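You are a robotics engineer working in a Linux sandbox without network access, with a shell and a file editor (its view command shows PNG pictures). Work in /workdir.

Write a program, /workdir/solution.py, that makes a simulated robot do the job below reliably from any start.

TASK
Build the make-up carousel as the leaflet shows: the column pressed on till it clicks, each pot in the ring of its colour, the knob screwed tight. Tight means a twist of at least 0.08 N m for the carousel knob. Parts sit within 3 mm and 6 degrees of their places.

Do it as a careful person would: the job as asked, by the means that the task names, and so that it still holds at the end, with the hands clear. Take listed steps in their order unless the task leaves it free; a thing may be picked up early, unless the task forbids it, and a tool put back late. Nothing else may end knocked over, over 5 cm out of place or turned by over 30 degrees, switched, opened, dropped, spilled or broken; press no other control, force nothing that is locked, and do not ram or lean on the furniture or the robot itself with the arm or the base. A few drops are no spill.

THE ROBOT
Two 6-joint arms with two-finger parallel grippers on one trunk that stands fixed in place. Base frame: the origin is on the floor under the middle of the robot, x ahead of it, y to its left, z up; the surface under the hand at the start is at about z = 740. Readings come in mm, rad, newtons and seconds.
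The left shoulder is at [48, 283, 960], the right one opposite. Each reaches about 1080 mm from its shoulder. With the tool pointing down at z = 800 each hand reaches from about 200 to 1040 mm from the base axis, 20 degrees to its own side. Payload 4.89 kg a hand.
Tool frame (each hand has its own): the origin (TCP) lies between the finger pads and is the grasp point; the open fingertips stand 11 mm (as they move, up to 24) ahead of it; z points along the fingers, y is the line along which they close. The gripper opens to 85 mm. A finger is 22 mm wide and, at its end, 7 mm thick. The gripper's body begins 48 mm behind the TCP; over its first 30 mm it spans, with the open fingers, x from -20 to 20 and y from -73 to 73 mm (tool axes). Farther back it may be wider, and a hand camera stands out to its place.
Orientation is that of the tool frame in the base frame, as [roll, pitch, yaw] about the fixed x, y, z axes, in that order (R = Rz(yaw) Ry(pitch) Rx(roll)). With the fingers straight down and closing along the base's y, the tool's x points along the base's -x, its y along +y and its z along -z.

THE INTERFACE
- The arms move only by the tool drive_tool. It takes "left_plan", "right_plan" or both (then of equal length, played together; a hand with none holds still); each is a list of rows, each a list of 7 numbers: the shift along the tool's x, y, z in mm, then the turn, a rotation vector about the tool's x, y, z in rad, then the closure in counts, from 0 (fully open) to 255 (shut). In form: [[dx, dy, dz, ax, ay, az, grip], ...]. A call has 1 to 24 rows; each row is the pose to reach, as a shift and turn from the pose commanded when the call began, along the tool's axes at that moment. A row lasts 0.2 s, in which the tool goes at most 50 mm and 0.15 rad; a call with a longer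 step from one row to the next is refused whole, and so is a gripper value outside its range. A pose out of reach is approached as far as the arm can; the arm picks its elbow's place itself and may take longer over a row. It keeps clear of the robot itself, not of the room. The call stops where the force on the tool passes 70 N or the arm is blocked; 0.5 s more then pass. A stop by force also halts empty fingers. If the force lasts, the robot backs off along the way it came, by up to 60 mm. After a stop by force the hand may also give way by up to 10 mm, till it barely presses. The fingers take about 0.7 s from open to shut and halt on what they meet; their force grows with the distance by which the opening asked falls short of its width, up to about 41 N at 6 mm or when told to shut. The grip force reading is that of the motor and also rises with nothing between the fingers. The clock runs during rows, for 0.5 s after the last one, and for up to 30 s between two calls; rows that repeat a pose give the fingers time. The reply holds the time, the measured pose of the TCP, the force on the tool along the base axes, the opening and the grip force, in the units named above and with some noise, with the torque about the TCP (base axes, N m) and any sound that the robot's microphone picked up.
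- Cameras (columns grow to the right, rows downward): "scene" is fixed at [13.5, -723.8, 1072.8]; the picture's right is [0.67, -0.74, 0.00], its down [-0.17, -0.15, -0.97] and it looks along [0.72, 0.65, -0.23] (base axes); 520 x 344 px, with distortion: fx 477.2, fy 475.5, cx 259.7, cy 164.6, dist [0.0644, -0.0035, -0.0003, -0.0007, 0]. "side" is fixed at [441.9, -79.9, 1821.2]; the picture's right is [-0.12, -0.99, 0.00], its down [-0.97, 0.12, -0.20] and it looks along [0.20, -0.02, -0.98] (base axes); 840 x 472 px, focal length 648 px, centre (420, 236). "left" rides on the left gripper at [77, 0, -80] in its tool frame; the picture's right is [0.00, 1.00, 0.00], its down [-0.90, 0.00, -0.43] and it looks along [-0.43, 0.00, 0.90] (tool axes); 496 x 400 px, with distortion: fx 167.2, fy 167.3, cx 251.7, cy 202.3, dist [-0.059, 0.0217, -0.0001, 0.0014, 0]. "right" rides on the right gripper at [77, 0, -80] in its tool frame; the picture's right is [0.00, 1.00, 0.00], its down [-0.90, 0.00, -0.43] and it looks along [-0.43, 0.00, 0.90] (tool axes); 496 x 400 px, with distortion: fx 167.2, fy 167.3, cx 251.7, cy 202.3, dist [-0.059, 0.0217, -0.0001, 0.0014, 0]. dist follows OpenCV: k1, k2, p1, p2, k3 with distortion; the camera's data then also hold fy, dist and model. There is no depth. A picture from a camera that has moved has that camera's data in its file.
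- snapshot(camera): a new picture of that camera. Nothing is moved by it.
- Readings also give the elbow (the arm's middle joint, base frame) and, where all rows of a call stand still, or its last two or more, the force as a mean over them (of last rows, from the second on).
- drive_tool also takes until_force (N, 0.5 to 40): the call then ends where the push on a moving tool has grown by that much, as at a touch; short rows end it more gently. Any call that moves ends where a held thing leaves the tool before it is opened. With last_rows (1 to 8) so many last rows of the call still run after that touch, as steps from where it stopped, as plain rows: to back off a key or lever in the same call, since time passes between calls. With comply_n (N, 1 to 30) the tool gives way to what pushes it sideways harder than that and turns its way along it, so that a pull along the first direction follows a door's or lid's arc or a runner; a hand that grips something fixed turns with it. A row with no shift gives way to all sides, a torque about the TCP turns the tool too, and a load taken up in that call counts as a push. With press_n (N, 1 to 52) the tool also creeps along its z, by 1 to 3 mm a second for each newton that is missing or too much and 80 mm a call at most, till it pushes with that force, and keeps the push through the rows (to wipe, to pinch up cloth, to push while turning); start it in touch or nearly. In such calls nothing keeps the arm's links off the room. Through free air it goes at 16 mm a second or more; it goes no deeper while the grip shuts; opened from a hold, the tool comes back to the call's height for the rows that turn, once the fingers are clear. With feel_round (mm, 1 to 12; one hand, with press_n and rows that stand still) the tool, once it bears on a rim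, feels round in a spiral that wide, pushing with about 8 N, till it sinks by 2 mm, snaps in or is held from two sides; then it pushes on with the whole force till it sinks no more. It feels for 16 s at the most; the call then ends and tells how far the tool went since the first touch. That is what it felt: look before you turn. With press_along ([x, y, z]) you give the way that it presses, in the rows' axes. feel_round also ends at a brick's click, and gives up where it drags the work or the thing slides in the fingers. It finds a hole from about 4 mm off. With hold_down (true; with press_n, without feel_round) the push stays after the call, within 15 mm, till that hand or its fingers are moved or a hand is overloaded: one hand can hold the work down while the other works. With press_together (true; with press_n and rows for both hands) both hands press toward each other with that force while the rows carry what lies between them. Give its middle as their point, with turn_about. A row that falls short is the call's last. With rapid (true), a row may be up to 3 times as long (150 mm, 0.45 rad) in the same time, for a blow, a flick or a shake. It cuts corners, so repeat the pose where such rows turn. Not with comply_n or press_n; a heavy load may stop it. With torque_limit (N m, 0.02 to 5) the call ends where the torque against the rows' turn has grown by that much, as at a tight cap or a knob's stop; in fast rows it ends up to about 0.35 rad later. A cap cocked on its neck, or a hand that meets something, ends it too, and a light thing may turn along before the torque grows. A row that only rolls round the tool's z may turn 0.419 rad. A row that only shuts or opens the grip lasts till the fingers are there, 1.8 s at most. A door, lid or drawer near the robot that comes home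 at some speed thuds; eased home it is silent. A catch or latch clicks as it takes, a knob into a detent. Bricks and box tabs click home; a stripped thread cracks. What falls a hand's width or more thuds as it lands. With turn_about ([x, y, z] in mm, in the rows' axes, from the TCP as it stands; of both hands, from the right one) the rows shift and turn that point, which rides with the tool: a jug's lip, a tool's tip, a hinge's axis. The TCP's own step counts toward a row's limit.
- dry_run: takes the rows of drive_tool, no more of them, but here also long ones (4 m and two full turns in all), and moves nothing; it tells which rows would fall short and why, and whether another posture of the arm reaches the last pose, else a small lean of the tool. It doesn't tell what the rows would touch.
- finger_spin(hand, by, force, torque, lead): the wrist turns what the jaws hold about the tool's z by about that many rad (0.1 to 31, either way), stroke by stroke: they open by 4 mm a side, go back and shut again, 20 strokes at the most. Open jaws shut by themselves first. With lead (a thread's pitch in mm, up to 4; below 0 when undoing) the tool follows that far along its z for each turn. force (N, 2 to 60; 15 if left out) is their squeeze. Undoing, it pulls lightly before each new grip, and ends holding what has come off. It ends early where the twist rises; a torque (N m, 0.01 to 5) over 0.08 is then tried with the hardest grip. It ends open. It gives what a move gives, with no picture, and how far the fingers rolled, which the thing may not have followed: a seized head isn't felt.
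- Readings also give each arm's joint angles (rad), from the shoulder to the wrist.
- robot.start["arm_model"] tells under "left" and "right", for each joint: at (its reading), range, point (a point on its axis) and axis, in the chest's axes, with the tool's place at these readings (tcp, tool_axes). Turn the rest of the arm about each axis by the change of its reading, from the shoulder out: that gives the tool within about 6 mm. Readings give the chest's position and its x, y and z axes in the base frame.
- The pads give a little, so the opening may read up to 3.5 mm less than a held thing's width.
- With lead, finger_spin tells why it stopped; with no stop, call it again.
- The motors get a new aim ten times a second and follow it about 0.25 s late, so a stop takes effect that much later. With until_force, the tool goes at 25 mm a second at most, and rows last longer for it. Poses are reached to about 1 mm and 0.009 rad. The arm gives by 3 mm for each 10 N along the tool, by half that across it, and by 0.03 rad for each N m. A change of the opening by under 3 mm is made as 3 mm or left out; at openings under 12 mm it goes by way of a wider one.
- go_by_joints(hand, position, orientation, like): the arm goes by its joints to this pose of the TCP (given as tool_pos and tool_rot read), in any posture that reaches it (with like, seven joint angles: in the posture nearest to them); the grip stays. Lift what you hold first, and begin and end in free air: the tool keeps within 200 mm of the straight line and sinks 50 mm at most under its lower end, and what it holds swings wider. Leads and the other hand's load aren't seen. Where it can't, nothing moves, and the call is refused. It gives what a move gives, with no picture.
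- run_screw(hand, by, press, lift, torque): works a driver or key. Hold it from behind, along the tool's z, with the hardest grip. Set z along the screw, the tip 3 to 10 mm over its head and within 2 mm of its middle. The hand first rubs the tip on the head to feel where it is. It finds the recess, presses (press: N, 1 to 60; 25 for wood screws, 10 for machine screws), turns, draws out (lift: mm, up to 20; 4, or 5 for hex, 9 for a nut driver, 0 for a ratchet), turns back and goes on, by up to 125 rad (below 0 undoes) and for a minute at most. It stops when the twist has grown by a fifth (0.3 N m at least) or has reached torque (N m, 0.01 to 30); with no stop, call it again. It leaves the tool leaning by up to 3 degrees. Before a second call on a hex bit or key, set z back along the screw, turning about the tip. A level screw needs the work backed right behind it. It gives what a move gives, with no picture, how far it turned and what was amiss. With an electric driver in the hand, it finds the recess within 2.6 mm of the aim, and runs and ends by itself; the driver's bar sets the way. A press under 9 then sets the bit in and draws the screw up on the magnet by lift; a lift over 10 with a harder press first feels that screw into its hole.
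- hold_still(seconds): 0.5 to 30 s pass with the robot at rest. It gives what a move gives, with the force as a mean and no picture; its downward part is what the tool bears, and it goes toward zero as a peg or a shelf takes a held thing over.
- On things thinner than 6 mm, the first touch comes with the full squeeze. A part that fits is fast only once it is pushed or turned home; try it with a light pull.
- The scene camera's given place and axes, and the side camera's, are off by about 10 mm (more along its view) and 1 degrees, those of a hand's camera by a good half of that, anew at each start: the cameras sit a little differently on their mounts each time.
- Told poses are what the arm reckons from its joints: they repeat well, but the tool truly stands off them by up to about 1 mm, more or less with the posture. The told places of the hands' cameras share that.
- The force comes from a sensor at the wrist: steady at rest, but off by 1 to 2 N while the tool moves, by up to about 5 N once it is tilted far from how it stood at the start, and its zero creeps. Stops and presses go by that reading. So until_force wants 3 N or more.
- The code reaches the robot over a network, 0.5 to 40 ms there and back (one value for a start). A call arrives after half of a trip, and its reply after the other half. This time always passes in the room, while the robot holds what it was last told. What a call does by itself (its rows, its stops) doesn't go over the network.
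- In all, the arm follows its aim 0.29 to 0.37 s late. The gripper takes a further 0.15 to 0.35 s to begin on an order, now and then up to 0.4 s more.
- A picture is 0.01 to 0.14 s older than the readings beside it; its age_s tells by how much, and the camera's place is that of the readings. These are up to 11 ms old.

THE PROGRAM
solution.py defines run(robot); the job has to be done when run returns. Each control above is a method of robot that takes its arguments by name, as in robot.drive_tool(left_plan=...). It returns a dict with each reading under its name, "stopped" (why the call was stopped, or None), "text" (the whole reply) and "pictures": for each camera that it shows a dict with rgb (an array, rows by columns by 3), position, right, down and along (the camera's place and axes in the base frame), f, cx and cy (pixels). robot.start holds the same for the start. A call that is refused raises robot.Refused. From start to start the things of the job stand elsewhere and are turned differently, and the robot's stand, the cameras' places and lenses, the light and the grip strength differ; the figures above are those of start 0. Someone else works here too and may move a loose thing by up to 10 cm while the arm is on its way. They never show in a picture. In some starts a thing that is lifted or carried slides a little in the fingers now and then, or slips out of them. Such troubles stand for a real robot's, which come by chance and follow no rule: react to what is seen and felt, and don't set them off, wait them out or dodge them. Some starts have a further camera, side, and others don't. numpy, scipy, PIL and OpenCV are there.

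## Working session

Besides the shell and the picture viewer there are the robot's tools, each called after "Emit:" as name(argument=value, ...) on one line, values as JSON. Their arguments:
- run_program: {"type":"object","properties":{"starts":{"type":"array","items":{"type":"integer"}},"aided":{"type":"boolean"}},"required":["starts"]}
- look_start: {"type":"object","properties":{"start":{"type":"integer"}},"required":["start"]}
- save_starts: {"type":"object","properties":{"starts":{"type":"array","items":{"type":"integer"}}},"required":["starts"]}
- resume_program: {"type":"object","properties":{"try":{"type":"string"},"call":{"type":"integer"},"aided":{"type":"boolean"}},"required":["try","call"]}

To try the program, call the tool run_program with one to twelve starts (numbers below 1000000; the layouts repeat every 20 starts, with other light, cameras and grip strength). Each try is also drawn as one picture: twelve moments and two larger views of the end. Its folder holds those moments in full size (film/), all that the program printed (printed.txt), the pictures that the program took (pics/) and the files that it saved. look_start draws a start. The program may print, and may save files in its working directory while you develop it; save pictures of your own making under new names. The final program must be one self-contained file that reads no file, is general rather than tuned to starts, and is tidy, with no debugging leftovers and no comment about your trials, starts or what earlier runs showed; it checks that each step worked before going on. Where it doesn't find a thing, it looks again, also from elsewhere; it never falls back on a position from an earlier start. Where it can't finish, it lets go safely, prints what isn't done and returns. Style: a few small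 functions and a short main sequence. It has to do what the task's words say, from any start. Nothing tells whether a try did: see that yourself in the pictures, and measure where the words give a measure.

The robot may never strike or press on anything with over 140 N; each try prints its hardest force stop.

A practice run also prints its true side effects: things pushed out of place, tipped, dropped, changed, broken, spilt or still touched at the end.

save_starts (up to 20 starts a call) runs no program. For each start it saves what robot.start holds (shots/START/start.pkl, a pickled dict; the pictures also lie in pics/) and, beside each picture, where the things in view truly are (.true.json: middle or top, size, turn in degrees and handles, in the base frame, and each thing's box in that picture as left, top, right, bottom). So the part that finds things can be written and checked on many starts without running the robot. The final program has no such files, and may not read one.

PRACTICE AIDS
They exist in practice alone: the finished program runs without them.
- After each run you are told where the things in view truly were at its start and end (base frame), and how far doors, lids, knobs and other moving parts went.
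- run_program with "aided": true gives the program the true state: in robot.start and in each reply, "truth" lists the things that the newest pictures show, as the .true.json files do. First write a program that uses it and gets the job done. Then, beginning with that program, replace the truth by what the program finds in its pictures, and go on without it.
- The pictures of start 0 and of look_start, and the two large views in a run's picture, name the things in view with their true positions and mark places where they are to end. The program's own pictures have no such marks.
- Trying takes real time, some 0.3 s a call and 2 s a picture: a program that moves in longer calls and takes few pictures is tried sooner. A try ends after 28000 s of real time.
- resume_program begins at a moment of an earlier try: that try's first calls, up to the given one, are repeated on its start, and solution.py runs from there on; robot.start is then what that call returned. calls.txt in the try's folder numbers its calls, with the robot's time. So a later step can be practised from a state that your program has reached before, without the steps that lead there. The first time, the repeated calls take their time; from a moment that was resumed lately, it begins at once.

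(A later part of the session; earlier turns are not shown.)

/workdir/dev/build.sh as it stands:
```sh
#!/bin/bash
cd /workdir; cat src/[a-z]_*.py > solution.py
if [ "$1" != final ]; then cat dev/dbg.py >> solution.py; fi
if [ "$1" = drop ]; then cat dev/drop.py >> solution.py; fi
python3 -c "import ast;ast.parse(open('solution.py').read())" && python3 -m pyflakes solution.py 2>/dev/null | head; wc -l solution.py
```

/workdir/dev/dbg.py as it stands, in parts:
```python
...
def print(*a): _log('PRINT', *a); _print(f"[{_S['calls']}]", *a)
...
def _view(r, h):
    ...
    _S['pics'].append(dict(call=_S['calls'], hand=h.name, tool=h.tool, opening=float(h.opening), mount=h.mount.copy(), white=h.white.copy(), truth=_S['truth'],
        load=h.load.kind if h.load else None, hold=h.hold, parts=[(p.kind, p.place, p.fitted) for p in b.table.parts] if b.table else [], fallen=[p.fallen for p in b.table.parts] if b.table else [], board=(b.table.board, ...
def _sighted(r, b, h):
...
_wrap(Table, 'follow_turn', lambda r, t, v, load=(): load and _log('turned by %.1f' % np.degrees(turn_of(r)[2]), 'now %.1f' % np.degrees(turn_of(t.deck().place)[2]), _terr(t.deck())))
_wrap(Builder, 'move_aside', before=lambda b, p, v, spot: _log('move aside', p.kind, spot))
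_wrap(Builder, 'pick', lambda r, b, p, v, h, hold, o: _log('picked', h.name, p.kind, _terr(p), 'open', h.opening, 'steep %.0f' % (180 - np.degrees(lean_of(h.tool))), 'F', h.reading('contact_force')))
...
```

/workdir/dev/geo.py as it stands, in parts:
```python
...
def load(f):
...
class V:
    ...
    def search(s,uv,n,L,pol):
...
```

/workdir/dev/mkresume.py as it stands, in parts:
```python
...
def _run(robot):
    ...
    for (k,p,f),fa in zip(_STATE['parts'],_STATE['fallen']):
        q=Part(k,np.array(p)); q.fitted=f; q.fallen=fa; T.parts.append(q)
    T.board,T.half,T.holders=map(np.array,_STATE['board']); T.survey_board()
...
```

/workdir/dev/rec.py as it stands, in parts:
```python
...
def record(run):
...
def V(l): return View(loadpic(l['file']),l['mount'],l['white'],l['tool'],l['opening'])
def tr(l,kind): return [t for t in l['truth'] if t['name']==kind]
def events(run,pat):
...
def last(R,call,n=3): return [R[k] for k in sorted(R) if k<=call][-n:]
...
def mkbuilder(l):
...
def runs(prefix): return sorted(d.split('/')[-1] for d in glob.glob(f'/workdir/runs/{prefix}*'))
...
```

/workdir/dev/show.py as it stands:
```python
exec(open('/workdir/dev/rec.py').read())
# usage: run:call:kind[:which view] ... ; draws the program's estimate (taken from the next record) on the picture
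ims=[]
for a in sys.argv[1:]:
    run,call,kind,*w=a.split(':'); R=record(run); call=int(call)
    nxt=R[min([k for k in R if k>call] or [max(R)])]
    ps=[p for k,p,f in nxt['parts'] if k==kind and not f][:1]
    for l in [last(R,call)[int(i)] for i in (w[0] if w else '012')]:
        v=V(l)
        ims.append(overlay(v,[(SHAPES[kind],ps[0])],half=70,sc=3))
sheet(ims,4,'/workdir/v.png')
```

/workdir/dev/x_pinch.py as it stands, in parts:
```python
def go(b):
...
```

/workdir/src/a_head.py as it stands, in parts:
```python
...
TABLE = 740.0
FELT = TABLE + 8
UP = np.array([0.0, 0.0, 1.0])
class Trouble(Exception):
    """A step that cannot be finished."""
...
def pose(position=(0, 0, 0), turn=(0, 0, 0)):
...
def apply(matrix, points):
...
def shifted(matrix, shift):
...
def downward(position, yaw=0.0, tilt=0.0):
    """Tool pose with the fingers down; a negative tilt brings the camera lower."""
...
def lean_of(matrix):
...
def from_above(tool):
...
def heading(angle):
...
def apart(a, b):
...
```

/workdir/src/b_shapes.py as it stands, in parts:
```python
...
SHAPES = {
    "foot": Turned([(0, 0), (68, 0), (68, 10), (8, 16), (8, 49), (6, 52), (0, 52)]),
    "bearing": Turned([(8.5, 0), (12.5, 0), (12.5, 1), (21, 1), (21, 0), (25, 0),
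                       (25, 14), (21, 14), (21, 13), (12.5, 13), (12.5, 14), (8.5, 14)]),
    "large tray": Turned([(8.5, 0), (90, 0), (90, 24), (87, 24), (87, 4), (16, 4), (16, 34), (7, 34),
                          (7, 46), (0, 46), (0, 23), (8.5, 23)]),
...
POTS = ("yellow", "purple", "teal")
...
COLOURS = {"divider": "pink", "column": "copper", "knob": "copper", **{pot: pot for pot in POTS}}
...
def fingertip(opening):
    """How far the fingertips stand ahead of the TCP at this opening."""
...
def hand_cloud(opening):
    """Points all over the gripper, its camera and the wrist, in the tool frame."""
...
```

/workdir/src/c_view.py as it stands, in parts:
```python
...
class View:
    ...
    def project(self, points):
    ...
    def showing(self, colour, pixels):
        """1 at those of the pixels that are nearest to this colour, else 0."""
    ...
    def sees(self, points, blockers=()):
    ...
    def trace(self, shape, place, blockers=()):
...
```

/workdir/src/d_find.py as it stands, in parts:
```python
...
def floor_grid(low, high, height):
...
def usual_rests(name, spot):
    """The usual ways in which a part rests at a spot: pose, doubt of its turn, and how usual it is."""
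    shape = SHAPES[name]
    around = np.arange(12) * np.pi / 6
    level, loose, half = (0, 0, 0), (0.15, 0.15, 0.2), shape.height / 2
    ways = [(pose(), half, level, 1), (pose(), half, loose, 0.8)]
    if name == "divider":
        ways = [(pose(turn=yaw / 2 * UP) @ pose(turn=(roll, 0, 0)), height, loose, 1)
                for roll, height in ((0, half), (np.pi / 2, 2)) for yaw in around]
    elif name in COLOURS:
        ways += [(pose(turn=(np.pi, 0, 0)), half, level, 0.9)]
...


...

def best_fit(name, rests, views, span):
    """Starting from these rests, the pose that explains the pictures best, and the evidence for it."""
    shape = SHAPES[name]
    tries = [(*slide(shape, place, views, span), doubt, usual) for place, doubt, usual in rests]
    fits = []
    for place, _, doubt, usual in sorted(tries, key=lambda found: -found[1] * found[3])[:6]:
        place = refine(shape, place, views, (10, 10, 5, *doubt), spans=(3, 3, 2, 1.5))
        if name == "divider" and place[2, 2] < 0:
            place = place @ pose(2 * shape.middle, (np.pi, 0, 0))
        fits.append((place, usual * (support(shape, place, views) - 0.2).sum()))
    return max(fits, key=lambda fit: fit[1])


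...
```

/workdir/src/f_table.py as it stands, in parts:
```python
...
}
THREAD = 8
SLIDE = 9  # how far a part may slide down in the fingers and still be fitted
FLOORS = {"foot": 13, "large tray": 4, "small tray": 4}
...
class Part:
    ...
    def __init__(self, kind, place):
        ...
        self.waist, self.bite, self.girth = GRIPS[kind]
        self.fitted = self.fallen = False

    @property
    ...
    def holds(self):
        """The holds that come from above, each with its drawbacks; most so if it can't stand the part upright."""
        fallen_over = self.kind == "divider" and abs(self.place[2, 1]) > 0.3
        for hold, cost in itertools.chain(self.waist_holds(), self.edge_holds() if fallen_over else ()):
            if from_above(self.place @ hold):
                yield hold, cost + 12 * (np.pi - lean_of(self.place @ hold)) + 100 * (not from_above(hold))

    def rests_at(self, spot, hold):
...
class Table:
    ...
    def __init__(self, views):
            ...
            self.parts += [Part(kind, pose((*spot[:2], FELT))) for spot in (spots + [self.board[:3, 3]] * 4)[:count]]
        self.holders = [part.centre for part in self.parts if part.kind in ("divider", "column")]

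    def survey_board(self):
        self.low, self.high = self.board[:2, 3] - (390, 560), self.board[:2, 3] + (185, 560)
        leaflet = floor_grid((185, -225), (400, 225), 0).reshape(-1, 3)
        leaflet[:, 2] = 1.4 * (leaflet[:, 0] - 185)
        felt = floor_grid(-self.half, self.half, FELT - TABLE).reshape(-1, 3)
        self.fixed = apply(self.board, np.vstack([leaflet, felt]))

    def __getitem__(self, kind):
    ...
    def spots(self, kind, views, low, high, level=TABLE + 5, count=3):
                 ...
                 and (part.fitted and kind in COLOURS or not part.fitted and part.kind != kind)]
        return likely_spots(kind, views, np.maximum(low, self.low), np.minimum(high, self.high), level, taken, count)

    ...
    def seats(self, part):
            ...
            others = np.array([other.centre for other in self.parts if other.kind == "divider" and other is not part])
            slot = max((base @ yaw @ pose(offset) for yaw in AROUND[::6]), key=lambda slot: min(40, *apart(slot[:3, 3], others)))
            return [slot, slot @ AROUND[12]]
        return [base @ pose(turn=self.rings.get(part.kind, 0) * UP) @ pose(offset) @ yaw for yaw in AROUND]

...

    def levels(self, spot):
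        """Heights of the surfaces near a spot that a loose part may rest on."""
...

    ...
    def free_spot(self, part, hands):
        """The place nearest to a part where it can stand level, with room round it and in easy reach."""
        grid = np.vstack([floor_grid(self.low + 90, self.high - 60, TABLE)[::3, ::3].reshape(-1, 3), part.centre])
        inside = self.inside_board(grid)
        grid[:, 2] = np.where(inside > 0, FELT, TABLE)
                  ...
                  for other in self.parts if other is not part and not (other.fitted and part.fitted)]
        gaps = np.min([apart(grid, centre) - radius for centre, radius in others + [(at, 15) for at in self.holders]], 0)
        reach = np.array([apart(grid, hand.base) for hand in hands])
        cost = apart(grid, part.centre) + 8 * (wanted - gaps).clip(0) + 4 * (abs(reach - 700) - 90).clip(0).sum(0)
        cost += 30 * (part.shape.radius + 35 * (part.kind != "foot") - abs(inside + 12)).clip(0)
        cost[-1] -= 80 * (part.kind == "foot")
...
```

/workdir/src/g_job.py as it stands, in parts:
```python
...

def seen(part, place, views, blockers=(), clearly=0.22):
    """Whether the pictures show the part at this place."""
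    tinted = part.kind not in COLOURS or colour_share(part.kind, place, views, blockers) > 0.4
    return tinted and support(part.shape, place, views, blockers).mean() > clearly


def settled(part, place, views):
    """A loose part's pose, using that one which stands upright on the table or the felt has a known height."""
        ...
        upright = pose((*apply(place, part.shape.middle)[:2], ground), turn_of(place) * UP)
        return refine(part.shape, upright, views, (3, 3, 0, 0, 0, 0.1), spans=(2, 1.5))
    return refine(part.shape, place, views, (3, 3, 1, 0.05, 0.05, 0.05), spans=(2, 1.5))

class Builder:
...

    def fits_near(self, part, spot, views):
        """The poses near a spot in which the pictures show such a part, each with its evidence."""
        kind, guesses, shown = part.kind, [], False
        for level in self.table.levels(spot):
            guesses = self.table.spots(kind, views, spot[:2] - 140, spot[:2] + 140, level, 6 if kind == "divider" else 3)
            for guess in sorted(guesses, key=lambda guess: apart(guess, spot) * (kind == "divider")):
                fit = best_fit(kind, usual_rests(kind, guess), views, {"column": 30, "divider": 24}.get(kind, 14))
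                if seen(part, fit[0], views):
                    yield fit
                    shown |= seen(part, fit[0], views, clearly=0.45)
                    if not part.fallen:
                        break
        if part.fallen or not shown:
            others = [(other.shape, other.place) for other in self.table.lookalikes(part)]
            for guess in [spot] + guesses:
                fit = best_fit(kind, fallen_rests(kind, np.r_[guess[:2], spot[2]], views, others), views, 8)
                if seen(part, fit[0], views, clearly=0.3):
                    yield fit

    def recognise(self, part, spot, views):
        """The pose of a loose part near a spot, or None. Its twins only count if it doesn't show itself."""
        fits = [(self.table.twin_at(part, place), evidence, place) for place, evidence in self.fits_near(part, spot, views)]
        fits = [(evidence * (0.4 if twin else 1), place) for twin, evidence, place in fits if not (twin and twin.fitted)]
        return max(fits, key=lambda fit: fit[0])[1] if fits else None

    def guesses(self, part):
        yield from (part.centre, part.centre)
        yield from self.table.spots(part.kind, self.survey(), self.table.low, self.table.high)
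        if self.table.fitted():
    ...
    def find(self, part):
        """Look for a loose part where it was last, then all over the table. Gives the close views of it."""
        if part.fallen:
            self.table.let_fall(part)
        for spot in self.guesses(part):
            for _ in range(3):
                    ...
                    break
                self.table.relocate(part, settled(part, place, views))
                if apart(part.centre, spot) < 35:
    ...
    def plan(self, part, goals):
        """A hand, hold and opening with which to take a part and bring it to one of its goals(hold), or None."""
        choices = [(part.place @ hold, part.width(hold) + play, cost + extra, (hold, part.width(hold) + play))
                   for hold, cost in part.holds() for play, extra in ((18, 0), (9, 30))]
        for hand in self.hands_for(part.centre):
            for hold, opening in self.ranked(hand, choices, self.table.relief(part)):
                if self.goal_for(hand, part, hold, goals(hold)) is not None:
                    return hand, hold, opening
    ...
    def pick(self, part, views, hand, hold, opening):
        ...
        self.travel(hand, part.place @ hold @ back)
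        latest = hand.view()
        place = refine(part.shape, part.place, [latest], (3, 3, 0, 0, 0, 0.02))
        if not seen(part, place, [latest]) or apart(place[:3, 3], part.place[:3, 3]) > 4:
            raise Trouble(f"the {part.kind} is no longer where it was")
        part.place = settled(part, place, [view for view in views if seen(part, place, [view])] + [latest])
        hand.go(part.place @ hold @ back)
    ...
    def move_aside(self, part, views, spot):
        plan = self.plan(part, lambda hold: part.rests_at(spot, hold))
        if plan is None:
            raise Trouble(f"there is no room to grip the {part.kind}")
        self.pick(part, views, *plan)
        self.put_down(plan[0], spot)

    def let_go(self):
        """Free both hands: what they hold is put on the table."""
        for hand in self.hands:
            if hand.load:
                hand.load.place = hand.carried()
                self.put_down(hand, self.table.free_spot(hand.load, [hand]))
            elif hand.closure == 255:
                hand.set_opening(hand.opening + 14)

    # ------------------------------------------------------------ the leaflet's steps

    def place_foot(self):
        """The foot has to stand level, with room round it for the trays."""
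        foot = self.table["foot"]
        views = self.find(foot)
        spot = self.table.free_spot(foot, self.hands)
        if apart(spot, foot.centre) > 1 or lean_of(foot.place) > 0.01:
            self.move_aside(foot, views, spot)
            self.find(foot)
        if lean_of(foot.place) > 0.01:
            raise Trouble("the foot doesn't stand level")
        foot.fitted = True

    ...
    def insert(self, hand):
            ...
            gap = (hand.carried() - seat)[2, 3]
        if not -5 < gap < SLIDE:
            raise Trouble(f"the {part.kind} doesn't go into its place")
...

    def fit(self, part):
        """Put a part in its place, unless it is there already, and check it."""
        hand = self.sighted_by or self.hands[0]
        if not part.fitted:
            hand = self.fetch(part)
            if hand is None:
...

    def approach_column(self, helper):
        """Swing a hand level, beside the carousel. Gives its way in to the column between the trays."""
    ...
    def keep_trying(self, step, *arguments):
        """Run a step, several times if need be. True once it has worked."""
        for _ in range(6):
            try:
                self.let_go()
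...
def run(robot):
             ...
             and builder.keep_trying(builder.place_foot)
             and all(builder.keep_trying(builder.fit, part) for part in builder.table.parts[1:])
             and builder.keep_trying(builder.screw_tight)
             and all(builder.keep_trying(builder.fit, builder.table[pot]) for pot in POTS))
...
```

```bash
cd /workdir; for f in runs/01[0-9]*/log.txt runs/020*/log.txt runs/021*/log.txt runs/023*/log.txt; do grep -a -B3 -A5 "left the tool" $f 2>/dev/null | grep -a -E "picked|left the tool|found" | sed -E "s/reply drive_tool.*stopped in (row [0-9]+).*\] (\[.*\])/SLIP \1 \2/; s/ERR.*//" | tr '\n' ' ' | sed "s/  */ /g; s/\(\[ *[0-9]* *[0-9.]*\] picked\)/\n\1/g" | grep -a SLIP | sed "s|^|$(echo $f | cut -d/ -f2) |" | cut -c1-260; done
```

```text
020_start129 [ 175 283.3] picked right divider at [790.2 12.4 771. ] lean 0.0 [ 176 284.6] SLIP row 4 [789.9 12.3 895.5] [ 183 291.9] found divider at [791.2 12.4 771. ] lean 0.0 
020_start134 [ 93 157.9] picked left bearing at [551.6 36.9 755. ] lean 0.0 [ 94 160.6] SLIP row 10 [573.9 -54.9 861.7] [ 108 181.9] found bearing at [565.6 -24.7 760.8] lean 13.2 
020_start159 [ 93 159.2] picked left bearing at [558.5 17.4 755. ] lean 0.0 [ 94 160.7] SLIP row 5 [561.2 3.3 839.2] [ 101 169.8] found bearing at [556.9 17.9 755. ] lean 0.0 
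020_start159 [ 143 231.7] picked left large tray at [649.5 111.3 771. ] lean 0.0 [ 144 234.9] SLIP row 14 [577.6 -97.2 864.4] 
020_start162 [ 254 419.1] picked left column at [660.4 66.5 817. ] lean 0.0 [ 255 420.9] SLIP row 6 [665.6 31.2 944.3] [ 311 526.3] PRINT Trouble: the column is not to be found. [ 367 645.3] PRINT Trouble: the column is not to be found. 
021_start204 [ 169 269.0] picked right divider at [841.4 1.4 771. ] lean 0.0 [ 170 270.3] SLIP row 5 [839.9 1.2 895.5] [ 178 285.0] found divider at [841.6 0.6 771. ] lean 0.0 
021_start204 [ 189 310.3] picked left divider at [841.7 0.7 771. ] lean 0.0 [ 190 312.9] SLIP row 10 [742.7 -16.9 894.6] [ 204 347.8] found divider at [788.8 -3.1 771. ] lean 0.0 
021_start205 [ 241 394.5] SLIP row 1 [729.8 -63.8 775. ] 
021_start205 [ 284 474.9] picked left divider at [675.2 112.1 750.9] lean 89.5 [ 285 480.0] SLIP row 23 [692.6 122.4 845.6] 
021_start207 [ 114 200.8] picked left bearing at [512.2 16.4 755. ] lean 0.0 [ 115 202.1] SLIP row 5 [512.8 15.4 883.1] [ 122 210.9] found bearing at [511.6 16.5 755. ] lean 0.0 
021_start211 [ 161 286.2] picked left large tray at [783. 216.3 771. ] lean 0.0 [ 162 287.7] SLIP row 5 [762.9 164.6 865.2] [ 175 308.6] found large tray at [783.3 215.2 771. ] lean 0.0 
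021_start211 [ 420 751.5] picked right small tray at [ 783. -326.3 773. ] lean 0.0 [ 421 752.8] SLIP row 4 [ 782.4 -326.3 951. ] [ 429 761.5] found small tray at [ 783.2 -326.3 773. ] lean 0.0 
023_start205 [ 230 359.3] found divider at [721.8 -83.4 749.9] lean 89.0 [ 236 377.5] SLIP row 3 [720.6 -85. 790.7] [ 245 392.5] found divider at [723.5 -78.7 750. ] lean 88.9 [ 455 812.7] found divider at [697.6 93.7 750.9] lean 89.8 [ 468 833.9] found divide
```

```bash
cd /workdir; python3 - <<'EOF'
import json,glob,numpy as np
for d in sorted(glob.glob('shots/*'),key=lambda d:int(d.split('/')[1]))[:20]:
    T={}
    for f in glob.glob(d+'/**/*.true.json',recursive=True):
        j=json.load(open(f)); j=j if isinstance(j,list) else j.get('things',j)
        for t in j: T[(t['name'],tuple(np.round(t.get('centre',t.get('middle')))))]=t
    b=[t for t in T.values() if 'board' in t['name']][0]; a=np.radians(b['yaw']+90); R=np.array([[np.cos(a),np.sin(a)],[-np.sin(a),np.cos(a)]])
    rel=lambda t: np.round(R@(np.array(t['centre'][:2])-b['centre'][:2]))
    print(d,b['size'],b['yaw'],sorted(tuple(map(int,rel(t))) for t in T.values() if 'divider' in t['name']),[(tuple(map(int,rel(t))),t['size']) for t in T.values() if 'leaflet' in t['name']])
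EOF
```

```text
shots/0 [720.0, 320.0, 20.0] -90.0 [(115, -72), (115, -24), (115, 24), (115, 72)] [((295, 0), [420.0, 193.0, 265.0])]
shots/1 [720.0, 320.0, 20.0] -90.0 [(115, -72), (115, -24), (115, 24), (115, 72)] [((295, 0), [420.0, 193.0, 265.0])]
shots/2 [720.0, 320.0, 20.0] -90.0 [(115, -72), (115, -24), (115, 24), (115, 72)] []
shots/3 [720.0, 320.0, 20.0] -90.0 [(115, -72), (115, -24), (115, 24), (115, 72)] []
shots/4 [720.0, 320.0, 20.0] -91.0 [(114, -72), (114, -24), (115, 24), (115, 72)] []
shots/5 [720.0, 320.0, 20.0] -89.0 [(114, 24), (114, 72), (115, -72), (115, -24)] []
shots/6 [720.0, 320.0, 20.0] -87.0 [(115, -72), (115, -24), (115, 24), (116, 72)] []
shots/7 [720.0, 320.0, 20.0] -89.0 [(115, -72), (115, 24), (115, 72), (116, -24)] []
shots/8 [720.0, 320.0, 20.0] -90.0 [(115, -72), (115, -24), (115, 24), (115, 72)] [((295, 0), [420.0, 193.0, 265.0])]
shots/9 [720.0, 320.0, 20.0] -90.0 [(115, -72), (115, -24), (115, 24), (115, 72)] []
shots/10 [720.0, 320.0, 20.0] -89.0 [(115, -73), (115, -25), (115, 23), (115, 71)] []
shots/11 [720.0, 320.0, 20.0] -90.0 [(115, -72), (115, -24), (115, 24), (115, 72)] []
shots/12 [720.0, 320.0, 20.0] -91.0 [(114, -23), (114, 73), (115, -71), (115, 25)] [((284, -19), [420.0, 193.0, 265.0])]
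shots/13 [720.0, 320.0, 20.0] -90.0 [(115, -72), (115, -24), (115, 24), (115, 72)] []
shots/14 [720.0, 320.0, 20.0] -88.0 [(115, -24), (115, 24), (116, -72), (116, 72)] []
shots/15 [720.0, 320.0, 20.0] -90.0 [(115, -72), (115, -24), (115, 24), (115, 72)] []Traceback (most recent call last):
  File "<stdin>", line 7, in <module>
IndexError: list index out of range
```

```bash
cd /workdir; cp -r src /tmp/src_before; python3 - <<'EOF'
def sub(p,old,new):
    s=open(p).read(); assert s.count(old)==1,(p,old,s.count(old)); open(p,'w').write(s.replace(old,new))
D,F,G='src/d_find.py','src/f_table.py','src/g_job.py'
sub(D,'''    shape = SHAPES[name]
    shares = []
    for view in views:
        points = view.trace(shape, place, blockers)[0]
        inside = points * ([0.9, 0, 1] if name == "divider" else [0.7, 0.7, 0.85]) + 0.15 * shape.middle
        shares.append(view.showing(COLOURS[name], view.project(apply(place, inside))))
    return np.concatenate(shares).sum() / max(sum(map(len, shares)), 1)
''','''    """How much of what lies just inside a part's outline has its colour."""
    shape, shares = SHAPES[name], [[0.0]]
    for view in views:
        inside = apply(place, shape.middle + (view.trace(shape, place, blockers)[0] - shape.middle) * (0.7, 0.7, 0.8))
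        shares.append(view.showing(COLOURS[name], view.project(inside[view.sees(inside, blockers)])))
    return np.concatenate(shares).mean()
''')
sub(D,'''def best_fit(name, rests, views, span):''','''def best_fit(name, rests, views, span, blockers):''')
sub(D,'''slide(shape, place, views, span), doubt''','''slide(shape, place, views, span, blockers), doubt''')
sub(D,'''(10, 10, 5, *doubt), spans=(3, 3, 2, 1.5))''','''(10, 10, 5, *doubt), blockers, spans=(3, 3, 2, 1.5))''')
sub(D,'''        fits.append((place, usual * (support(shape, place, views) - 0.2).sum()))
''','''        sunk = apply(place, shape.cloud)[:, 2].min() < TABLE - 5
        fits.append((place, 0 if sunk else usual * (support(shape, place, views, blockers) - 0.2).sum()))
''')
sub(F,'''        self.fitted = self.fallen = False
''','''        self.fitted, self.fallen, self.tries = False, False, 0
''')
sub(F,'''        self.low, self.high = self.board[:2, 3] - (390, 560), self.board[:2, 3] + (185, 560)
        leaflet = floor_grid((185, -225), (400, 225), 0).reshape(-1, 3)
        leaflet[:, 2] = 1.4 * (leaflet[:, 0] - 185)
        felt = floor_grid(-self.half, self.half, FELT - TABLE).reshape(-1, 3)
        self.fixed = apply(self.board, np.vstack([leaflet, felt]))
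''','''        self.low, self.high = self.board[:2, 3] - (390, 600), self.board[:2, 3] + (390, 600)
        leaflet = floor_grid((185, -225), (400, 225), 0)
        leaflet[..., 2] = 1.4 * (leaflet[..., 0] - 185)
        ribs = [floor_grid((x - 23, y - 7), (x + 24, y + 8), 20) for x, y, _ in HOLDERS]
        felt = floor_grid(-self.half, self.half, FELT - TABLE)
        self.fixed = apply(self.board, np.vstack([points.reshape(-1, 3) for points in (leaflet, felt, *ribs)]))
''')
sub(F,'''        self.holders = [part.centre for part in self.parts if part.kind in ("divider", "column")]
''','')
sub(F,'''THREAD = 8
''','''HOLDERS = [(115, y, 0) for y in (-72, -24, 24, 72)]  # where the board holds the dividers
THREAD = 8
''')
sub(F,'''        return likely_spots(kind,''','''        taken += [(apply(self.board, (310, y, 0)), 125) for y in range(-150, 151, 30)]  # the leaflet's pictures
        return likely_spots(kind,''')
sub(F,'''            slot = max((base @ yaw @ pose(offset) for yaw in AROUND[::6]), key=lambda slot: min(40, *apart(slot[:3, 3], others)))
            return [slot, slot @ AROUND[12]]
''','''            slots = [base @ yaw @ pose(offset) @ flip for flip in AROUND[::12] for yaw in AROUND[::6]]
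            room = [min(40, *apart(slot[:3, 3], others)) for slot in slots]
            return [slot for slot, gap in zip(slots, room) if gap > max(room) - 1]
''')
sub(F,'''        grid = np.vstack([floor_grid(self.low + 90, self.high - 60, TABLE)[::3, ::3].reshape(-1, 3), part.centre])
''','''        grid = np.vstack([apply(self.board, floor_grid((-300, -470), (125, 470), 0)[::3, ::3].reshape(-1, 3)), part.centre])
''')
sub(F,'''        gaps = np.min([apart(grid, centre) - radius for centre, radius in others + [(at, 15) for at in self.holders]], 0)
        reach = np.array([apart(grid, hand.base) for hand in hands])
        cost = apart(grid, part.centre) + 8 * (wanted - gaps).clip(0) + 4 * (abs(reach - 700) - 90).clip(0).sum(0)
''','''        others += [(centre, 15) for centre in apply(self.board, HOLDERS)]
        gaps = np.min([apart(grid, centre) - radius for centre, radius in others], 0)
        cost = apart(grid, part.centre) + 8 * (wanted - gaps).clip(0)
        for hand in hands:
            cost += 4 * (abs(apart(grid, hand.base) - 700) - 90).clip(0) + 8 * (-hand.side * grid[:, 1] - 200).clip(0)
''')
sub(G,'''def seen(part, place, views, blockers=(), clearly=0.22):
    """Whether the pictures show the part at this place."""
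    tinted = part.kind not in COLOURS or colour_share(part.kind, place, views, blockers) > 0.4
''','''def seen(part, place, views, blockers=(), clearly=0.22):
    """Whether the pictures show the part at this place."""
    tinted = part.kind not in COLOURS or colour_share(part.kind, place, views, blockers) > 0.2 + clearly
''')
sub(G,'''def settled(part, place, views):''','''def settled(part, place, views, blockers):''')
sub(G,'''(3, 3, 0, 0, 0, 0.1), spans=(2, 1.5))''','''(3, 3, 0, 0, 0, 0.1), blockers, spans=(2, 1.5))''')
sub(G,'''(3, 3, 1, 0.05, 0.05, 0.05), spans=(2, 1.5))''','''(3, 3, 1, 0.05, 0.05, 0.05), blockers, spans=(2, 1.5))''')
s=open(G).read()
old=s[s.index('    def fits_near('):s.index('    def guesses(')]
new='''    def fits_near(self, part, spot, views):
        """The poses near a spot in which the pictures show such a part, each with its evidence."""
        kind, blockers, shown = part.kind, self.table.blockers(), False

        def fits(rests, span):
            place, evidence = best_fit(kind, rests, views, span, blockers)
            return [(place, evidence)] * int(evidence > 0 and seen(part, place, views, blockers, 0.3))

        found = fits([(seat, (0.02, 0.02, 0.05), 1) for seat in self.table.seats(part)[:4]], 2) if part.fallen and blockers else []
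        for level in self.table.levels(spot):
            guesses = self.table.spots(kind, views, spot[:2] - 140, spot[:2] + 140, level, 6 if kind == "divider" else 3)
            for guess in sorted(guesses, key=lambda guess: apart(guess, spot) * (kind == "divider")):
                found += fits(usual_rests(kind, guess), {"column": 30, "divider": 24}.get(kind, 14))
                if found and not part.fallen:
                    break
        if part.fallen or not any(seen(part, place, views, blockers, 0.45) for place, _ in found):
            others = [(other.shape, other.place) for other in self.table.lookalikes(part)]
            for guess in [spot] + guesses:
                found += fits(fallen_rests(kind, np.r_[guess[:2], spot[2]], views, others), 8)
        return found

    def recognise(self, part, spot, views):
        """The pose of a loose part near a spot, or None. Its twins only count if it doesn't show itself."""
        fits = [(self.table.twin_at(part, place), evidence, place) for place, evidence in self.fits_near(part, spot, views)]
        fits = [(evidence * (0.4 if twin else 1), place) for twin, evidence, place in fits if not (twin and twin.fitted)]
        return max(fits, key=lambda fit: fit[0])[1] if fits else None

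'''
open(G,'w').write(s.replace(old,new))
sub(G,'''settled(part, place, views))''','''settled(part, place, views, self.table.blockers()))''')
sub(G,'''        choices = [(part.place @ hold, part.width(hold) + play, cost + extra, (hold, part.width(hold) + play))
                   for hold, cost in part.holds() for play, extra in ((18, 0), (9, 30))]
        for hand in self.hands_for(part.centre):
            for hold, opening in self.ranked(hand, choices, self.table.relief(part)):
''','''        relief = self.table.relief(part)
        choices = [(part.place @ hold, part.width(hold) + play, cost + extra, (hold, part.width(hold) + play))
                   for hold, cost in part.holds() for play, extra in ((18, 0), (9, 30))
                   if relief.headroom(apply(part.place @ hold, hand_cloud(part.width(hold))), 3) > -1.5]
        for hand in self.hands_for(part.centre):
            for hold, opening in self.ranked(hand, choices, relief):
''')
sub(F,'''        """The holds that come from above, each with its drawbacks; most so if it can't stand the part upright."""
''','''        """The holds that come from above, each with its drawbacks. After failed tries, others get a chance."""
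''')
sub(F,'''                yield hold, cost + 12 * (np.pi - lean_of(self.place @ hold)) + 100 * (not from_above(hold))
''','''                cost += 12 * (np.pi - lean_of(self.place @ hold)) + 100 * (not from_above(hold))
                yield hold, cost + np.random.uniform(0, 25 * max(self.tries - 2, 0))
''')
sub(G,'''        latest = hand.view()
        place = refine(part.shape, part.place, [latest], (3, 3, 0, 0, 0, 0.02))
        if not seen(part, place, [latest]) or apart''','''        latest, blockers = hand.view(), self.table.blockers()
        place = refine(part.shape, part.place, [latest], (3, 3, 0, 0, 0, 0.02), blockers)
        if not seen(part, place, [latest], blockers) or apart''')
sub(G,'''[view for view in views if seen(part, place, [view])] + [latest])''','''[view for view in views if seen(part, place, [view], blockers)] + [latest], blockers)''')
sub(G,'''        if plan is None:
            raise Trouble(f"there is no room to grip the {part.kind}")
        self.pick(part, views, *plan)
        self.put_down(plan[0], spot)
''','''        if plan is None:
            if part.tries > 2:
                self.nudge(part)
            raise Trouble(f"there is no room to grip the {part.kind}")
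        self.pick(part, views, *plan)
        self.put_down(plan[0], spot)

    def nudge(self, part):
        """Push a part toward open space with the tips of the shut fingers."""
        hand, relief = self.hands_for(part.centre)[0], self.table.relief(part)
        points, fingers = apply(part.place, part.shape.cloud), hand_cloud(0)
        level, choices = max(points[:, 2].min() + 2, part.centre[2] - 8), []
        for way, yaw, tilt in itertools.product(heading(np.arange(24) * np.pi / 12), np.arange(12) * np.pi / 6, (0, 0.4, 0.8)):
            start = downward(part.centre, yaw, tilt) @ pose(-fingertip(0) * UP)
            start = shifted(start, (level - apply(start, fingers)[:, 2].min()) * UP + way * (((points - part.centre) @ way).min() - 22))
            swept = min(relief.headroom(apply(shifted(start, step * way), fingers), 3) for step in (15, 30, 45, 60))
            if swept > 0 and min(relief.headroom(points + step * way, 0) for step in (20, 40)) > relief.headroom(points, 0) - 3:
                cost = 10 * tilt - sum(8 * (relief.headroom(points + 50 * way, margin) > -3) for margin in (6, 15, 24, 36))
                choices.append((start, 0, cost, (start, way)))
        for start, way in itertools.islice(self.ranked(hand, choices, self.table.relief()), 1):
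            hand.set_opening(0, wait=False)
            self.travel(hand, shifted(start, 70 * UP))
            hand.move(start, pace=4, until_force=5)
            hand.move(shifted(start, 60 * way), pace=4, until_force=8)
            hand.go(shifted(hand.aim, -5 * way), shifted(hand.aim, 70 * UP - 5 * way))
            part.fallen = True
''')
sub(G,'''        if not -5 < gap < SLIDE:''','''        if abs(gap) > SLIDE:''')
sub(G,'''    def fit(self, part):
        """Put a part in its place, unless it is there already, and check it."""
        hand = self.sighted_by or self.hands[0]
''','''    def fit(self, part):
        """Put a part in its place, unless it is there already, and check it."""
        hand = self.sighted_by or self.hands[0]
        part.tries += 1
''')
sub(G,'''    def approach_column(''','''    def fit_all(self, *kinds):
        """Fit the parts of these kinds. One that keeps giving trouble waits for the others."""
        while loose := [part for part in self.table.parts if part.kind in kinds and not part.fitted]:
            self.fit(min(loose, key=lambda part: part.tries // 2))

    def approach_column(''')
sub(G,'''        for _ in range(6):
            try:''','''        for _ in range(10):
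            try:''')
sub(G,'''             and all(builder.keep_trying(builder.fit, part) for part in builder.table.parts[1:])
''','''             and all(builder.keep_trying(builder.fit_all, *kinds) for kinds in STEPS)
''')
sub(G,'''def seen(part''','''STEPS = [["bearing"], ["large tray"], ["divider"], ["column"], ["small tray"], POTS, ["knob"]]


def seen(part''')
EOF
sed -i 's/b.table.half, b.table.holders)/b.table.half, [])/' dev/dbg.py
sed -i 's/T.board,T.half,T.holders=l\[.board.\];.*/T.board,T.half,_=l["board"]; T.survey_board()/; /T.fixed=apply(T.board,floor_grid/d' dev/rec.py
sed -i "s/_wrap(Builder, 'move_aside'/_wrap(Builder, 'nudge', lambda r, b, p: _log('nudged', p.kind, p.fallen, [h.tool[:3, 3] for h in b.hands]))\n&/" dev/dbg.py
cat dev/t_rec.py; dev/build.sh
```

```text
exec(open('/workdir/dev/rec.py').read())
for run,calls in (('019_start66',(117,214)),('019_start88',(196,226,249)),('019_start0',(193,))):
  R=record(run)
  for call in calls:
    L=last(R,call); vs=[V(l) for l in L]; b=mkbuilder(L[-1]); T=b.table
    part=[p for p in T.parts if p.kind=='divider' and not p.fitted][0]
    t0=time.time(); place=b.recognise(part,part.centre,vs); place=settled(part,place,vs); c=apply(place,part.shape.middle)
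    t=min(tr(L[-1],'divider'),key=lambda t:np.linalg.norm(t['centre']-c))
    print(run,call,'spot',part.centre,'err',c-t['centre'],'lean %.0f'%np.degrees(lean_of(place)),t['tilt'],'%.1fs'%(time.time()-t0))
1506 solution.py
```

```bash
cd /workdir; python3 - <<'EOF'
def sub(p,old,new):
    s=open(p).read(); assert s.count(old)==1,(p,old,s.count(old)); open(p,'w').write(s.replace(old,new))
D,F,G='src/d_find.py','src/f_table.py','src/g_job.py'
sub(G,'''        hand = self.sighted_by or self.hands[0]
        part.tries += 1
''','''        hand = self.sighted_by or self.hands[0]
''')
sub(G,'''        if part.fallen:
            self.table.let_fall(part)
''','''        part.tries += 1
        if part.fallen:
            self.table.let_fall(part)
''')
sub(F,'''        self.fitted, self.fallen, self.tries = False, False, 0
''','''        self.fitted = self.checked = self.fallen = False
        self.tries = 0
''')
s=open(G).read()
old=s[s.index('    def fit(self'):s.index('    def approach_column(')]
new='''    def fit(self, part):
        """Put a part in its place, unless it is there already, and check it."""
        hand = None if part.fitted else self.fetch(part)
        if hand:
            part.place = self.insert(hand)
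            if part.kind == "column":
                self.press_home(hand)
            if part.kind == "knob":
                hand.spin(2 * np.pi)
                part.place = shifted(part.place, -PITCH * UP)
            self.release(hand)
        part.fitted, part.fallen = True, False
        part.checked = self.check_seat(part, hand or self.sighted_by or self.hands[0]) or part.kind == "column"
        if not part.checked:
            part.fitted, part.fallen = False, True
            raise Trouble(f"the {part.kind} doesn't sit right")

    def fit_all(self, kinds):
        """Fit the parts of these kinds. One that keeps giving trouble waits for the others."""
        while loose := [part for part in self.table.parts if part.kind in kinds and not part.checked]:
            self.fit(min(loose, key=lambda part: part.tries // 2))

'''
open(G,'w').write(s.replace(old,new))
sub(G,'builder.fit_all, *kinds)','builder.fit_all, kinds)')
EOF
cat > dev/t_rec.py <<'EOF'
exec(open('/workdir/dev/rec.py').read())
# re-run recognise on every recorded look_round that followed a drop
for run in sum([runs(a) for a in sys.argv[1:]],[]):
  R=record(run); calls=sorted(R)
  for call,txt in events(run,'slipped out|sit right'):
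    kind=re.search(r"the (.*) (slipped|doesn)",txt)[1]
    nxt=[c for c in calls if c>call][:3]; fnd=[c for c,t in events(run,'found '+kind) if c>call][:1]
    for L in [[R[c] for c in nxt]]+[last(R,c) for c in fnd if c!=nxt[-1]]:
        if len(L)<3 or L[0]['hand']!=L[2]['hand']: continue
        vs=[V(l) for l in L]; b=mkbuilder(L[-1]); T=b.table
        part=[p for p in T.parts if p.kind==kind and not p.fitted][0]; part.fallen=True
        spot=np.r_[(L[0]['tool'][:2,3]+L[2]['tool'][:2,3])/2+(20,0),part.centre[2]]
        t0=time.time(); place=b.recognise(part,spot,vs); tt=[t for l in L for t in tr(l,kind)]
        if place is None: print(run[4:],L[-1]['call'],kind,'NONE, nearest truth %.0f'%min([999]+[apart(t['centre'],spot) for t in tt])); continue
        place=settled(part,place,vs,T.blockers()); c=apply(place,part.shape.middle)
        t=min(tt,key=lambda t:np.linalg.norm(t['centre']-c)) if tt else dict(centre=0*c,tilt=0); part.place=place
        print(run[4:],L[-1]['call'],kind,'at',np.round(c),'err %.1f'%np.linalg.norm(c-t['centre']),'lean %.0f'%np.degrees(lean_of(place)),t['tilt'],'twin' if T.twin_at(part,place) else '','SEAT' if kind!='foot' and T.in_seat(part) else '','%.0fs'%(time.time()-t0),flush=True)
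EOF
(python3 dev/t_rec.py 021_start20 > /tmp/a.txt 2>&1 &) ; python3 dev/t_rec.py 021_start21 020 > /tmp/b.txt 2>&1; sleep 200; cat /tmp/a.txt /tmp/b.txt
```

```text
start200 144 divider at [695. -38. 805.] err 1.4 lean 1 0  SEAT 27s
start200 156 divider at [790. -82. 771.] err 1.8 lean 0 0   12s
start203 225 divider at [ 748. -144.  758.] err 1.0 lean 70 70   24s
start203 231 divider at [ 748. -144.  758.] err 0.9 lean 70 70   8s
start203 294 column at [565.  44. 817.] err 0.5 lean 0 0   18s
start203 301 column at [566.  44. 817.] err 1.2 lean 0 0   15s
start203 410 purple at [ 586. -294.  766.] err 1.5 lean 91 90   30s
start203 416 purple at [ 587. -294.  766.] err 1.4 lean 90 90   12s
start203 478 teal at [ 689. -545.  757.] err 1.0 lean 0 0   14s
start203 484 teal at [ 688. -545.  757.] err 1.0 lean 0 0   13s
start203 536 knob at [586. -50. 776.] err 11.5 lean 179 163   11s
start203 566 knob at [587. -49. 767.] err 1.9 lean 164 163   20s
start204 178 divider at [842.   1. 771.] err 0.6 lean 0 1   16s
start204 198 divider at [790.  -3. 771.] err 0.6 lean 0 0   16s
start204 204 divider at [789.  -3. 771.] err 0.2 lean 0 0   20s
start204 270 divider at [785. -56. 776.] err 6.1 lean 4 180   26s
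start204 276 divider at [787. -55. 777.] err 5.9 lean 3 180   14s
start204 326 column at [616. 124. 817.] err 0.5 lean 0 0   19s
start204 332 column at [616. 123. 817.] err 0.8 lean 0 0   16s
start204 433 purple at [ 488. -322.  757.] err 1.2 lean 91 90   21s
start204 439 purple at [ 489. -321.  758.] err 1.0 lean 90 90   9s
start205 224 divider at [722. -83. 750.] err 0.4 lean 90 90   16s
start205 292 divider at [628.  79. 751.] err 0.9 lean 88 90   4s
start205 298 divider at [628.  78. 751.] err 0.8 lean 90 90   6s
start205 361 column NONE, nearest truth 999
start206 109 large tray at [594. -89. 801.] err 1.0 lean 0 0  SEAT 8s
start206 137 divider at [722. -67. 779.] err 0.7 lean 90 90   16s
start206 143 divider at [722. -67. 779.] err 0.6 lean 90 90   19s
start207 103 bearing at [512.  16. 755.] err 1.0 lean 0 0   11s
start207 122 bearing at [512.  17. 755.] err 0.7 lean 0 0   11s
start207 168 large tray at [597. -37. 814.] err 1.7 lean 30 30   10s
start208 129 divider at [624.  58. 805.] err 0.7 lean 1 0  SEAT 20s
start208 192 divider at [626.  58. 804.] err 1.0 lean 1 0  SEAT 14s
start208 378 column at [532. 197. 817.] err 0.7 lean 0 0   20s
start208 384 column at [532. 198. 817.] err 0.9 lean 0 0   14s
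start208 488 purple at [ 499. -161.  765.] err 0.9 lean 91 90   18s
start208 494 purple at [ 499. -160.  765.] err 0.2 lean 91 90   11s
start211 72 foot at [687. -22. 774.] err 0.2 lean 0 0   7s
start211 99 bearing at [562.  23. 756.] err 1.9 lean 16 18   13s
start211 105 bearing at [563.  23. 755.] err 1.6 lean 18 18   9s
start211 169 large tray at [783. 216. 771.] err 1.3 lean 0 0   8s
start211 175 large tray at [783. 215. 771.] err 1.5 lean 0 0   9s
start211 271 divider at [841. -35. 771.] err 1.0 lean 0 0   35s
start211 277 divider at [841. -35. 771.] err 0.8 lean 0 0   13s
start211 321 divider at [842.  13. 771.] err 0.9 lean 0 0   15s
start211 366 column at [627. 163. 817.] err 0.8 lean 0 0   20s
start211 372 column at [627. 162. 817.] err 1.2 lean 0 0   15s
start211 429 small tray at [ 783. -326.  773.] err 0.4 lean 0 0   9s
start211 498 purple at [ 674. -160.  772.] err 0.4 lean 0 0   13s
start211 543 teal at [ 559. -178.  764.] err 0.9 lean 19 20   13s
start211 594 knob at [548. 396. 756.] err 1.5 lean 0 0   9s
start211 600 knob at [548. 396. 756.] err 1.3 lean 0 0   11s
start214 103 bearing at [564. -16. 755.] err 0.5 lean 0 0   15s
start214 154 large tray at [610. -61. 804.] err 0.6 lean 23 23   10s
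start214 160 large tray at [610. -61. 804.] err 0.6 lean 23 23   9s
start214 297 divider at [ 714. -108.  771.] err 0.8 lean 0 0   23s
start214 348 column NONE, nearest truth 406
start214 379 column NONE, nearest truth 515
start217 204 divider at [810. -22. 750.] err 0.3 lean 89 90   16s
start217 216 divider at [810. -22. 750.] err 0.0 lean 88 90   26s
start218 186 divider at [790. -84. 771.] err 0.2 lean 0 0   16s
start218 192 divider at [790. -84. 771.] err 0.1 lean 0 0   10s
start218 377 teal at [ 576. -190.  765.] err 1.3 lean 0 0   23s
start218 383 teal at [ 576. -189.  765.] err 0.8 lean 0 0   14s
Traceback (most recent call last):
  File "/workdir/dev/t_rec.py", line 13, in <module>
    t0=time.time(); place=b.recognise(part,spot,vs); tt=[t for l in L for t in tr(l,kind)]
                          ~~~~~~~~~~~^^^^^^^^^^^^^^
  File "/workdir/src/g_job.py", line 131, in recognise
    fits = [(self.table.twin_at(part, place), evidence, place) for place, evidence in self.fits_near(part, spot, views)]
                                                                                      ~~~~~~~~~~~~~~^^^^^^^^^^^^^^^^^^^
  File "/workdir/src/g_job.py", line 118, in fits_near
    guesses = self.table.spots(kind, views, spot[:2] - 140, spot[:2] + 140, level, 6 if kind == "divider" else 3)
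  File "/workdir/src/f_table.py", line 126, in spots
    taken += [(apply(self.board, (310, y, 0)), 125) for y in range(-150, 151, 30)]  # the leaflet's pictures
                     ^^^^^^^^^^
AttributeError: 'Table' object has no attribute 'board'
```

```bash
cd /workdir; tail -n +38 /tmp/a.txt; sed -i 's/q.fitted=f; q.fallen=fa/q.fitted=q.checked=f; q.fallen=fa/' dev/mkresume.py
cat > dev/x_rest.py <<'EOF'
def go(b):
    kinds=next(k for k in STEPS if any(p.kind in k and not p.checked for p in b.table.parts))
    print(kinds, b.keep_trying(b.fit_all, kinds))
EOF
python3 dev/mkresume.py 021_start203 566 dev/x_rest.py
```

```text
1504 solution.py
```

Emit:
resume_program(try="021_start203", call=566, aided=true)

```text
start 203: the program ran to its end; ended at 1242 s after 60 calls; force stops 0; side effects: none; picture: runs/024_start203/film.png
truly, at the start (base frame, mm): carousel foot middle [592.0, -174.0, 774.0], turned 25.0 degrees; bearing ring middle [546.0, 6.0, 755.0], turned 10.0 degrees; large carousel tray middle [730.0, 120.0, 771.0], turned -177.0 degrees; tray divider middle [790.0, -88.0, 771.0], turned 0.0 degrees; tray divider middle [790.0, -136.0, 771.0], turned 0.0 degrees; tray divider middle [790.0, -184.0, 771.0], turned 0.0 degrees; tray divider middle [790.0, -232.0, 771.0], turned 0.0 degrees; small carousel tray middle [735.0, -385.0, 773.0], turned -90.0 degrees; teal brush pot middle [687.0, -531.0, 763.0], turned -54.0 degrees; purple brush pot middle [567.0, -301.0, 772.0], turned -105.0 degrees; yellow brush pot middle [499.0, -475.0, 764.0], turned -143.0 degrees; carousel column middle [560.0, 65.0, 817.0], turned -90.0 degrees; carousel knob middle [532.0, 180.0, 763.0], turned 37.0 degrees; carousel parts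 board middle [675.0, -160.0, 750.0], turned -90.0 degrees
truly, at the end (base frame, mm): carousel foot middle [609.0, -144.0, 774.0], turned 25.0 degrees; bearing ring middle [610.0, -144.0, 771.0], turned -49.0 degrees; large carousel tray middle [609.0, -144.0, 801.0], turned -175.0 degrees; tray divider middle [604.0, -92.0, 805.0], turned -85.0 degrees; tray divider middle [614.0, -197.0, 805.0], turned 95.0 degrees; tray divider middle [558.0, -149.0, 805.0], turned 5.0 degrees; tray divider middle [662.0, -140.0, 805.0], turned 5.0 degrees; small carousel tray middle [610.0, -144.0, 912.0], turned -10.0 degrees; teal brush pot middle [602.0, -188.0, 908.0], turned 1.0 degrees; purple brush pot middle [650.0, -130.0, 915.0], turned 156.0 degrees; yellow brush pot middle [576.0, -116.0, 911.0], turned 177.0 degrees; carousel column middle [609.0, -144.0, 881.0], turned -79.0 degrees; carousel knob middle [587.0, -49.0, 765.0], turned -43.0 degrees; carousel parts board middle [675.0, -160.0, 750.0], turned -90.0 degrees; carousel leaflet middle [970.0, -160.0, 873.0], turned -90.0 degrees
[572] Trouble: there is no room to grip the knob.
[578] Trouble: there is no room to grip the knob.
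[584] Trouble: there is no room to grip the knob.
[590] Trouble: there is no room to grip the knob.
[596] Trouble: there is no room to grip the knob.
[602] Trouble: there is no room to grip the knob.
[608] Trouble: there is no room to grip the knob.
[614] Trouble: there is no room to grip the knob.
[620] Trouble: there is no room to grip the knob.
[626] Trouble: there is no room to grip the knob.
[626] ['knob'] False
```

```bash
cd /workdir; python3 - <<'EOF'
G='src/g_job.py'
s=open(G).read()
old=s[s.index('    def nudge('):s.index('    def let_go(')]
new='''    def nudge(self, part):
        """Push a part toward open space with the back of the shut fingers."""
        hand = self.hands_for(part.centre)[0]
        for start, way in itertools.islice(self.ranked(hand, list(self.table.pushes(part)), self.table.relief()), 1):
            hand.set_opening(0, wait=False)
            self.travel(hand, shifted(start, 70 * UP))
            hand.move(start, pace=4, until_force=5)
            hand.move(shifted(start, 65 * way), pace=4, until_force=8)
            hand.go(shifted(hand.aim, -5 * way), shifted(hand.aim, 70 * UP - 5 * way))
            part.fallen = True

'''
open(G,'w').write(s.replace(old,new))
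F='src/f_table.py'
s=open(F).read()
s=s.replace('''    def levels(self''','''    def pushes(self, part):
        """Ways to push a part aside: the tool's first pose, its opening, the drawbacks, and (that pose, the direction)."""
        relief, points, fingers = self.relief(part), apply(part.place, part.shape.cloud), hand_cloud(0)
        level = max(points[:, 2].min() + 2.5, part.centre[2] - 8)
        for yaw, side, tilt, offset in itertools.product(np.arange(24) * np.pi / 12, (-1, 1), (0, 0.4, 0.8), (-8, -4, 0, 4, 8)):
            start = downward(part.centre, yaw, tilt) @ pose((offset, 0, -fingertip(0)))
            way = side * start[:3, 1]
            start = shifted(start, (level - apply(start, fingers)[:, 2].min()) * UP + (((points - part.centre) @ way).min() - 20) * way)
            if all(relief.headroom(apply(start, fingers) + step * way, 3) > 0 for step in range(15, 70, 10)):
                freed = sum(relief.headroom(points + step * way, margin) > -3 for step in (25, 55) for margin in (0, 6, 15, 24))
                yield start, 0, 5 * tilt + abs(offset) - 12 * freed, (start, way)

    def levels(self''')
open(F,'w').write(s)
EOF
python3 dev/mkresume.py 021_start203 566 dev/x_rest.py; tail -n +38 /tmp/a.txt; pgrep -f t_rec
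```

```text
1507 solution.py
start208 556 teal NONE, nearest truth 694
start209 207 divider at [ 776. -105.  762.] err 0.6 lean 89 90   20s
start209 213 divider at [ 776. -105.  763.] err 0.9 lean 90 90   10s
start209 282 divider at [864. -18. 779.] err 8.6 lean 49 42   25s
start209 289 divider at [699. -33. 808.] err 11.4 lean 9 0   22s
```

Emit:
resume_program(try="021_start203", call=566, aided=true)

```text
start 203: the program ran to its end; ended at 1246 s after 60 calls; force stops 0; side effects: none; picture: runs/025_start203/film.png
truly, at the start (base frame, mm): carousel foot middle [592.0, -174.0, 774.0], turned 25.0 degrees; bearing ring middle [546.0, 6.0, 755.0], turned 10.0 degrees; large carousel tray middle [730.0, 120.0, 771.0], turned -177.0 degrees; tray divider middle [790.0, -88.0, 771.0], turned 0.0 degrees; tray divider middle [790.0, -136.0, 771.0], turned 0.0 degrees; tray divider middle [790.0, -184.0, 771.0], turned 0.0 degrees; tray divider middle [790.0, -232.0, 771.0], turned 0.0 degrees; small carousel tray middle [735.0, -385.0, 773.0], turned -90.0 degrees; teal brush pot middle [687.0, -531.0, 763.0], turned -54.0 degrees; purple brush pot middle [567.0, -301.0, 772.0], turned -105.0 degrees; yellow brush pot middle [499.0, -475.0, 764.0], turned -143.0 degrees; carousel column middle [560.0, 65.0, 817.0], turned -90.0 degrees; carousel knob middle [532.0, 180.0, 763.0], turned 37.0 degrees; carousel parts board middle [675.0, -160.0, 750.0], turned -90.0 degrees
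truly, at the end (base frame, mm): carousel foot middle [609.0, -144.0, 774.0], turned 25.0 degrees; large carousel tray middle [609.0, -144.0, 801.0], turned -175.0 degrees; tray divider middle [604.0, -92.0, 805.0], turned -85.0 degrees; tray divider middle [614.0, -197.0, 805.0], turned 95.0 degrees; tray divider middle [558.0, -149.0, 805.0], turned 5.0 degrees; tray divider middle [662.0, -140.0, 805.0], turned 5.0 degrees; small carousel tray middle [610.0, -144.0, 912.0], turned -10.0 degrees; teal brush pot middle [602.0, -188.0, 908.0], turned 1.0 degrees; purple brush pot middle [650.0, -130.0, 915.0], turned 156.0 degrees; yellow brush pot middle [576.0, -116.0, 911.0], turned 177.0 degrees; carousel column middle [609.0, -144.0, 881.0], turned -79.0 degrees; carousel knob middle [587.0, -49.0, 765.0], turned -43.0 degrees; carousel parts board middle [675.0, -160.0, 750.0], turned -90.0 degrees; carousel leaflet middle [970.0, -160.0, 873.0], turned -90.0 degrees
[572] Trouble: there is no room to grip the knob.
[578] Trouble: there is no room to grip the knob.
[584] Trouble: there is no room to grip the knob.
[590] Trouble: there is no room to grip the knob.
[596] Trouble: there is no room to grip the knob.
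[602] Trouble: there is no room to grip the knob.
[608] Trouble: there is no room to grip the knob.
[614] Trouble: there is no room to grip the knob.
[620] Trouble: there is no room to grip the knob.
[626] Trouble: there is no room to grip the knob.
[626] ['knob'] False
```

```bash
cd /workdir; cat > dev/t_push.py <<'EOF'
exec(open('/workdir/dev/rec.py').read())
R=record('025_start203'); l=R[max(R)]; b=mkbuilder(l); T=b.table; part=T['knob']
print(part.centre,T.deck().centre,apart(part.centre,T.deck().centre),[(p.kind,p.centre) for p in T.parts if not p.fitted])
P=list(T.pushes(part)); print(len(P))
W=T.relief(); hand=b.hands_for(part.centre)[0]
for st,_,c,(s,way) in sorted(P,key=lambda p:p[2])[:10]:
    print(c,st[:3,3],way,W.crowding(apply(st,hand_cloud(0))),hand.reaches(st,shifted(st,70*UP)),np.degrees(lean_of(st)))
EOF
python3 dev/t_push.py; python3 dev/show.py 021_start209:282:divider 021_start209:289:divider
```

```text
[586.99 -49.29 767.59] [ 610.22 -143.84  912.  ] 97.361729917809 [('knob', array([586.99, -49.29, 767.59]))]
0
```

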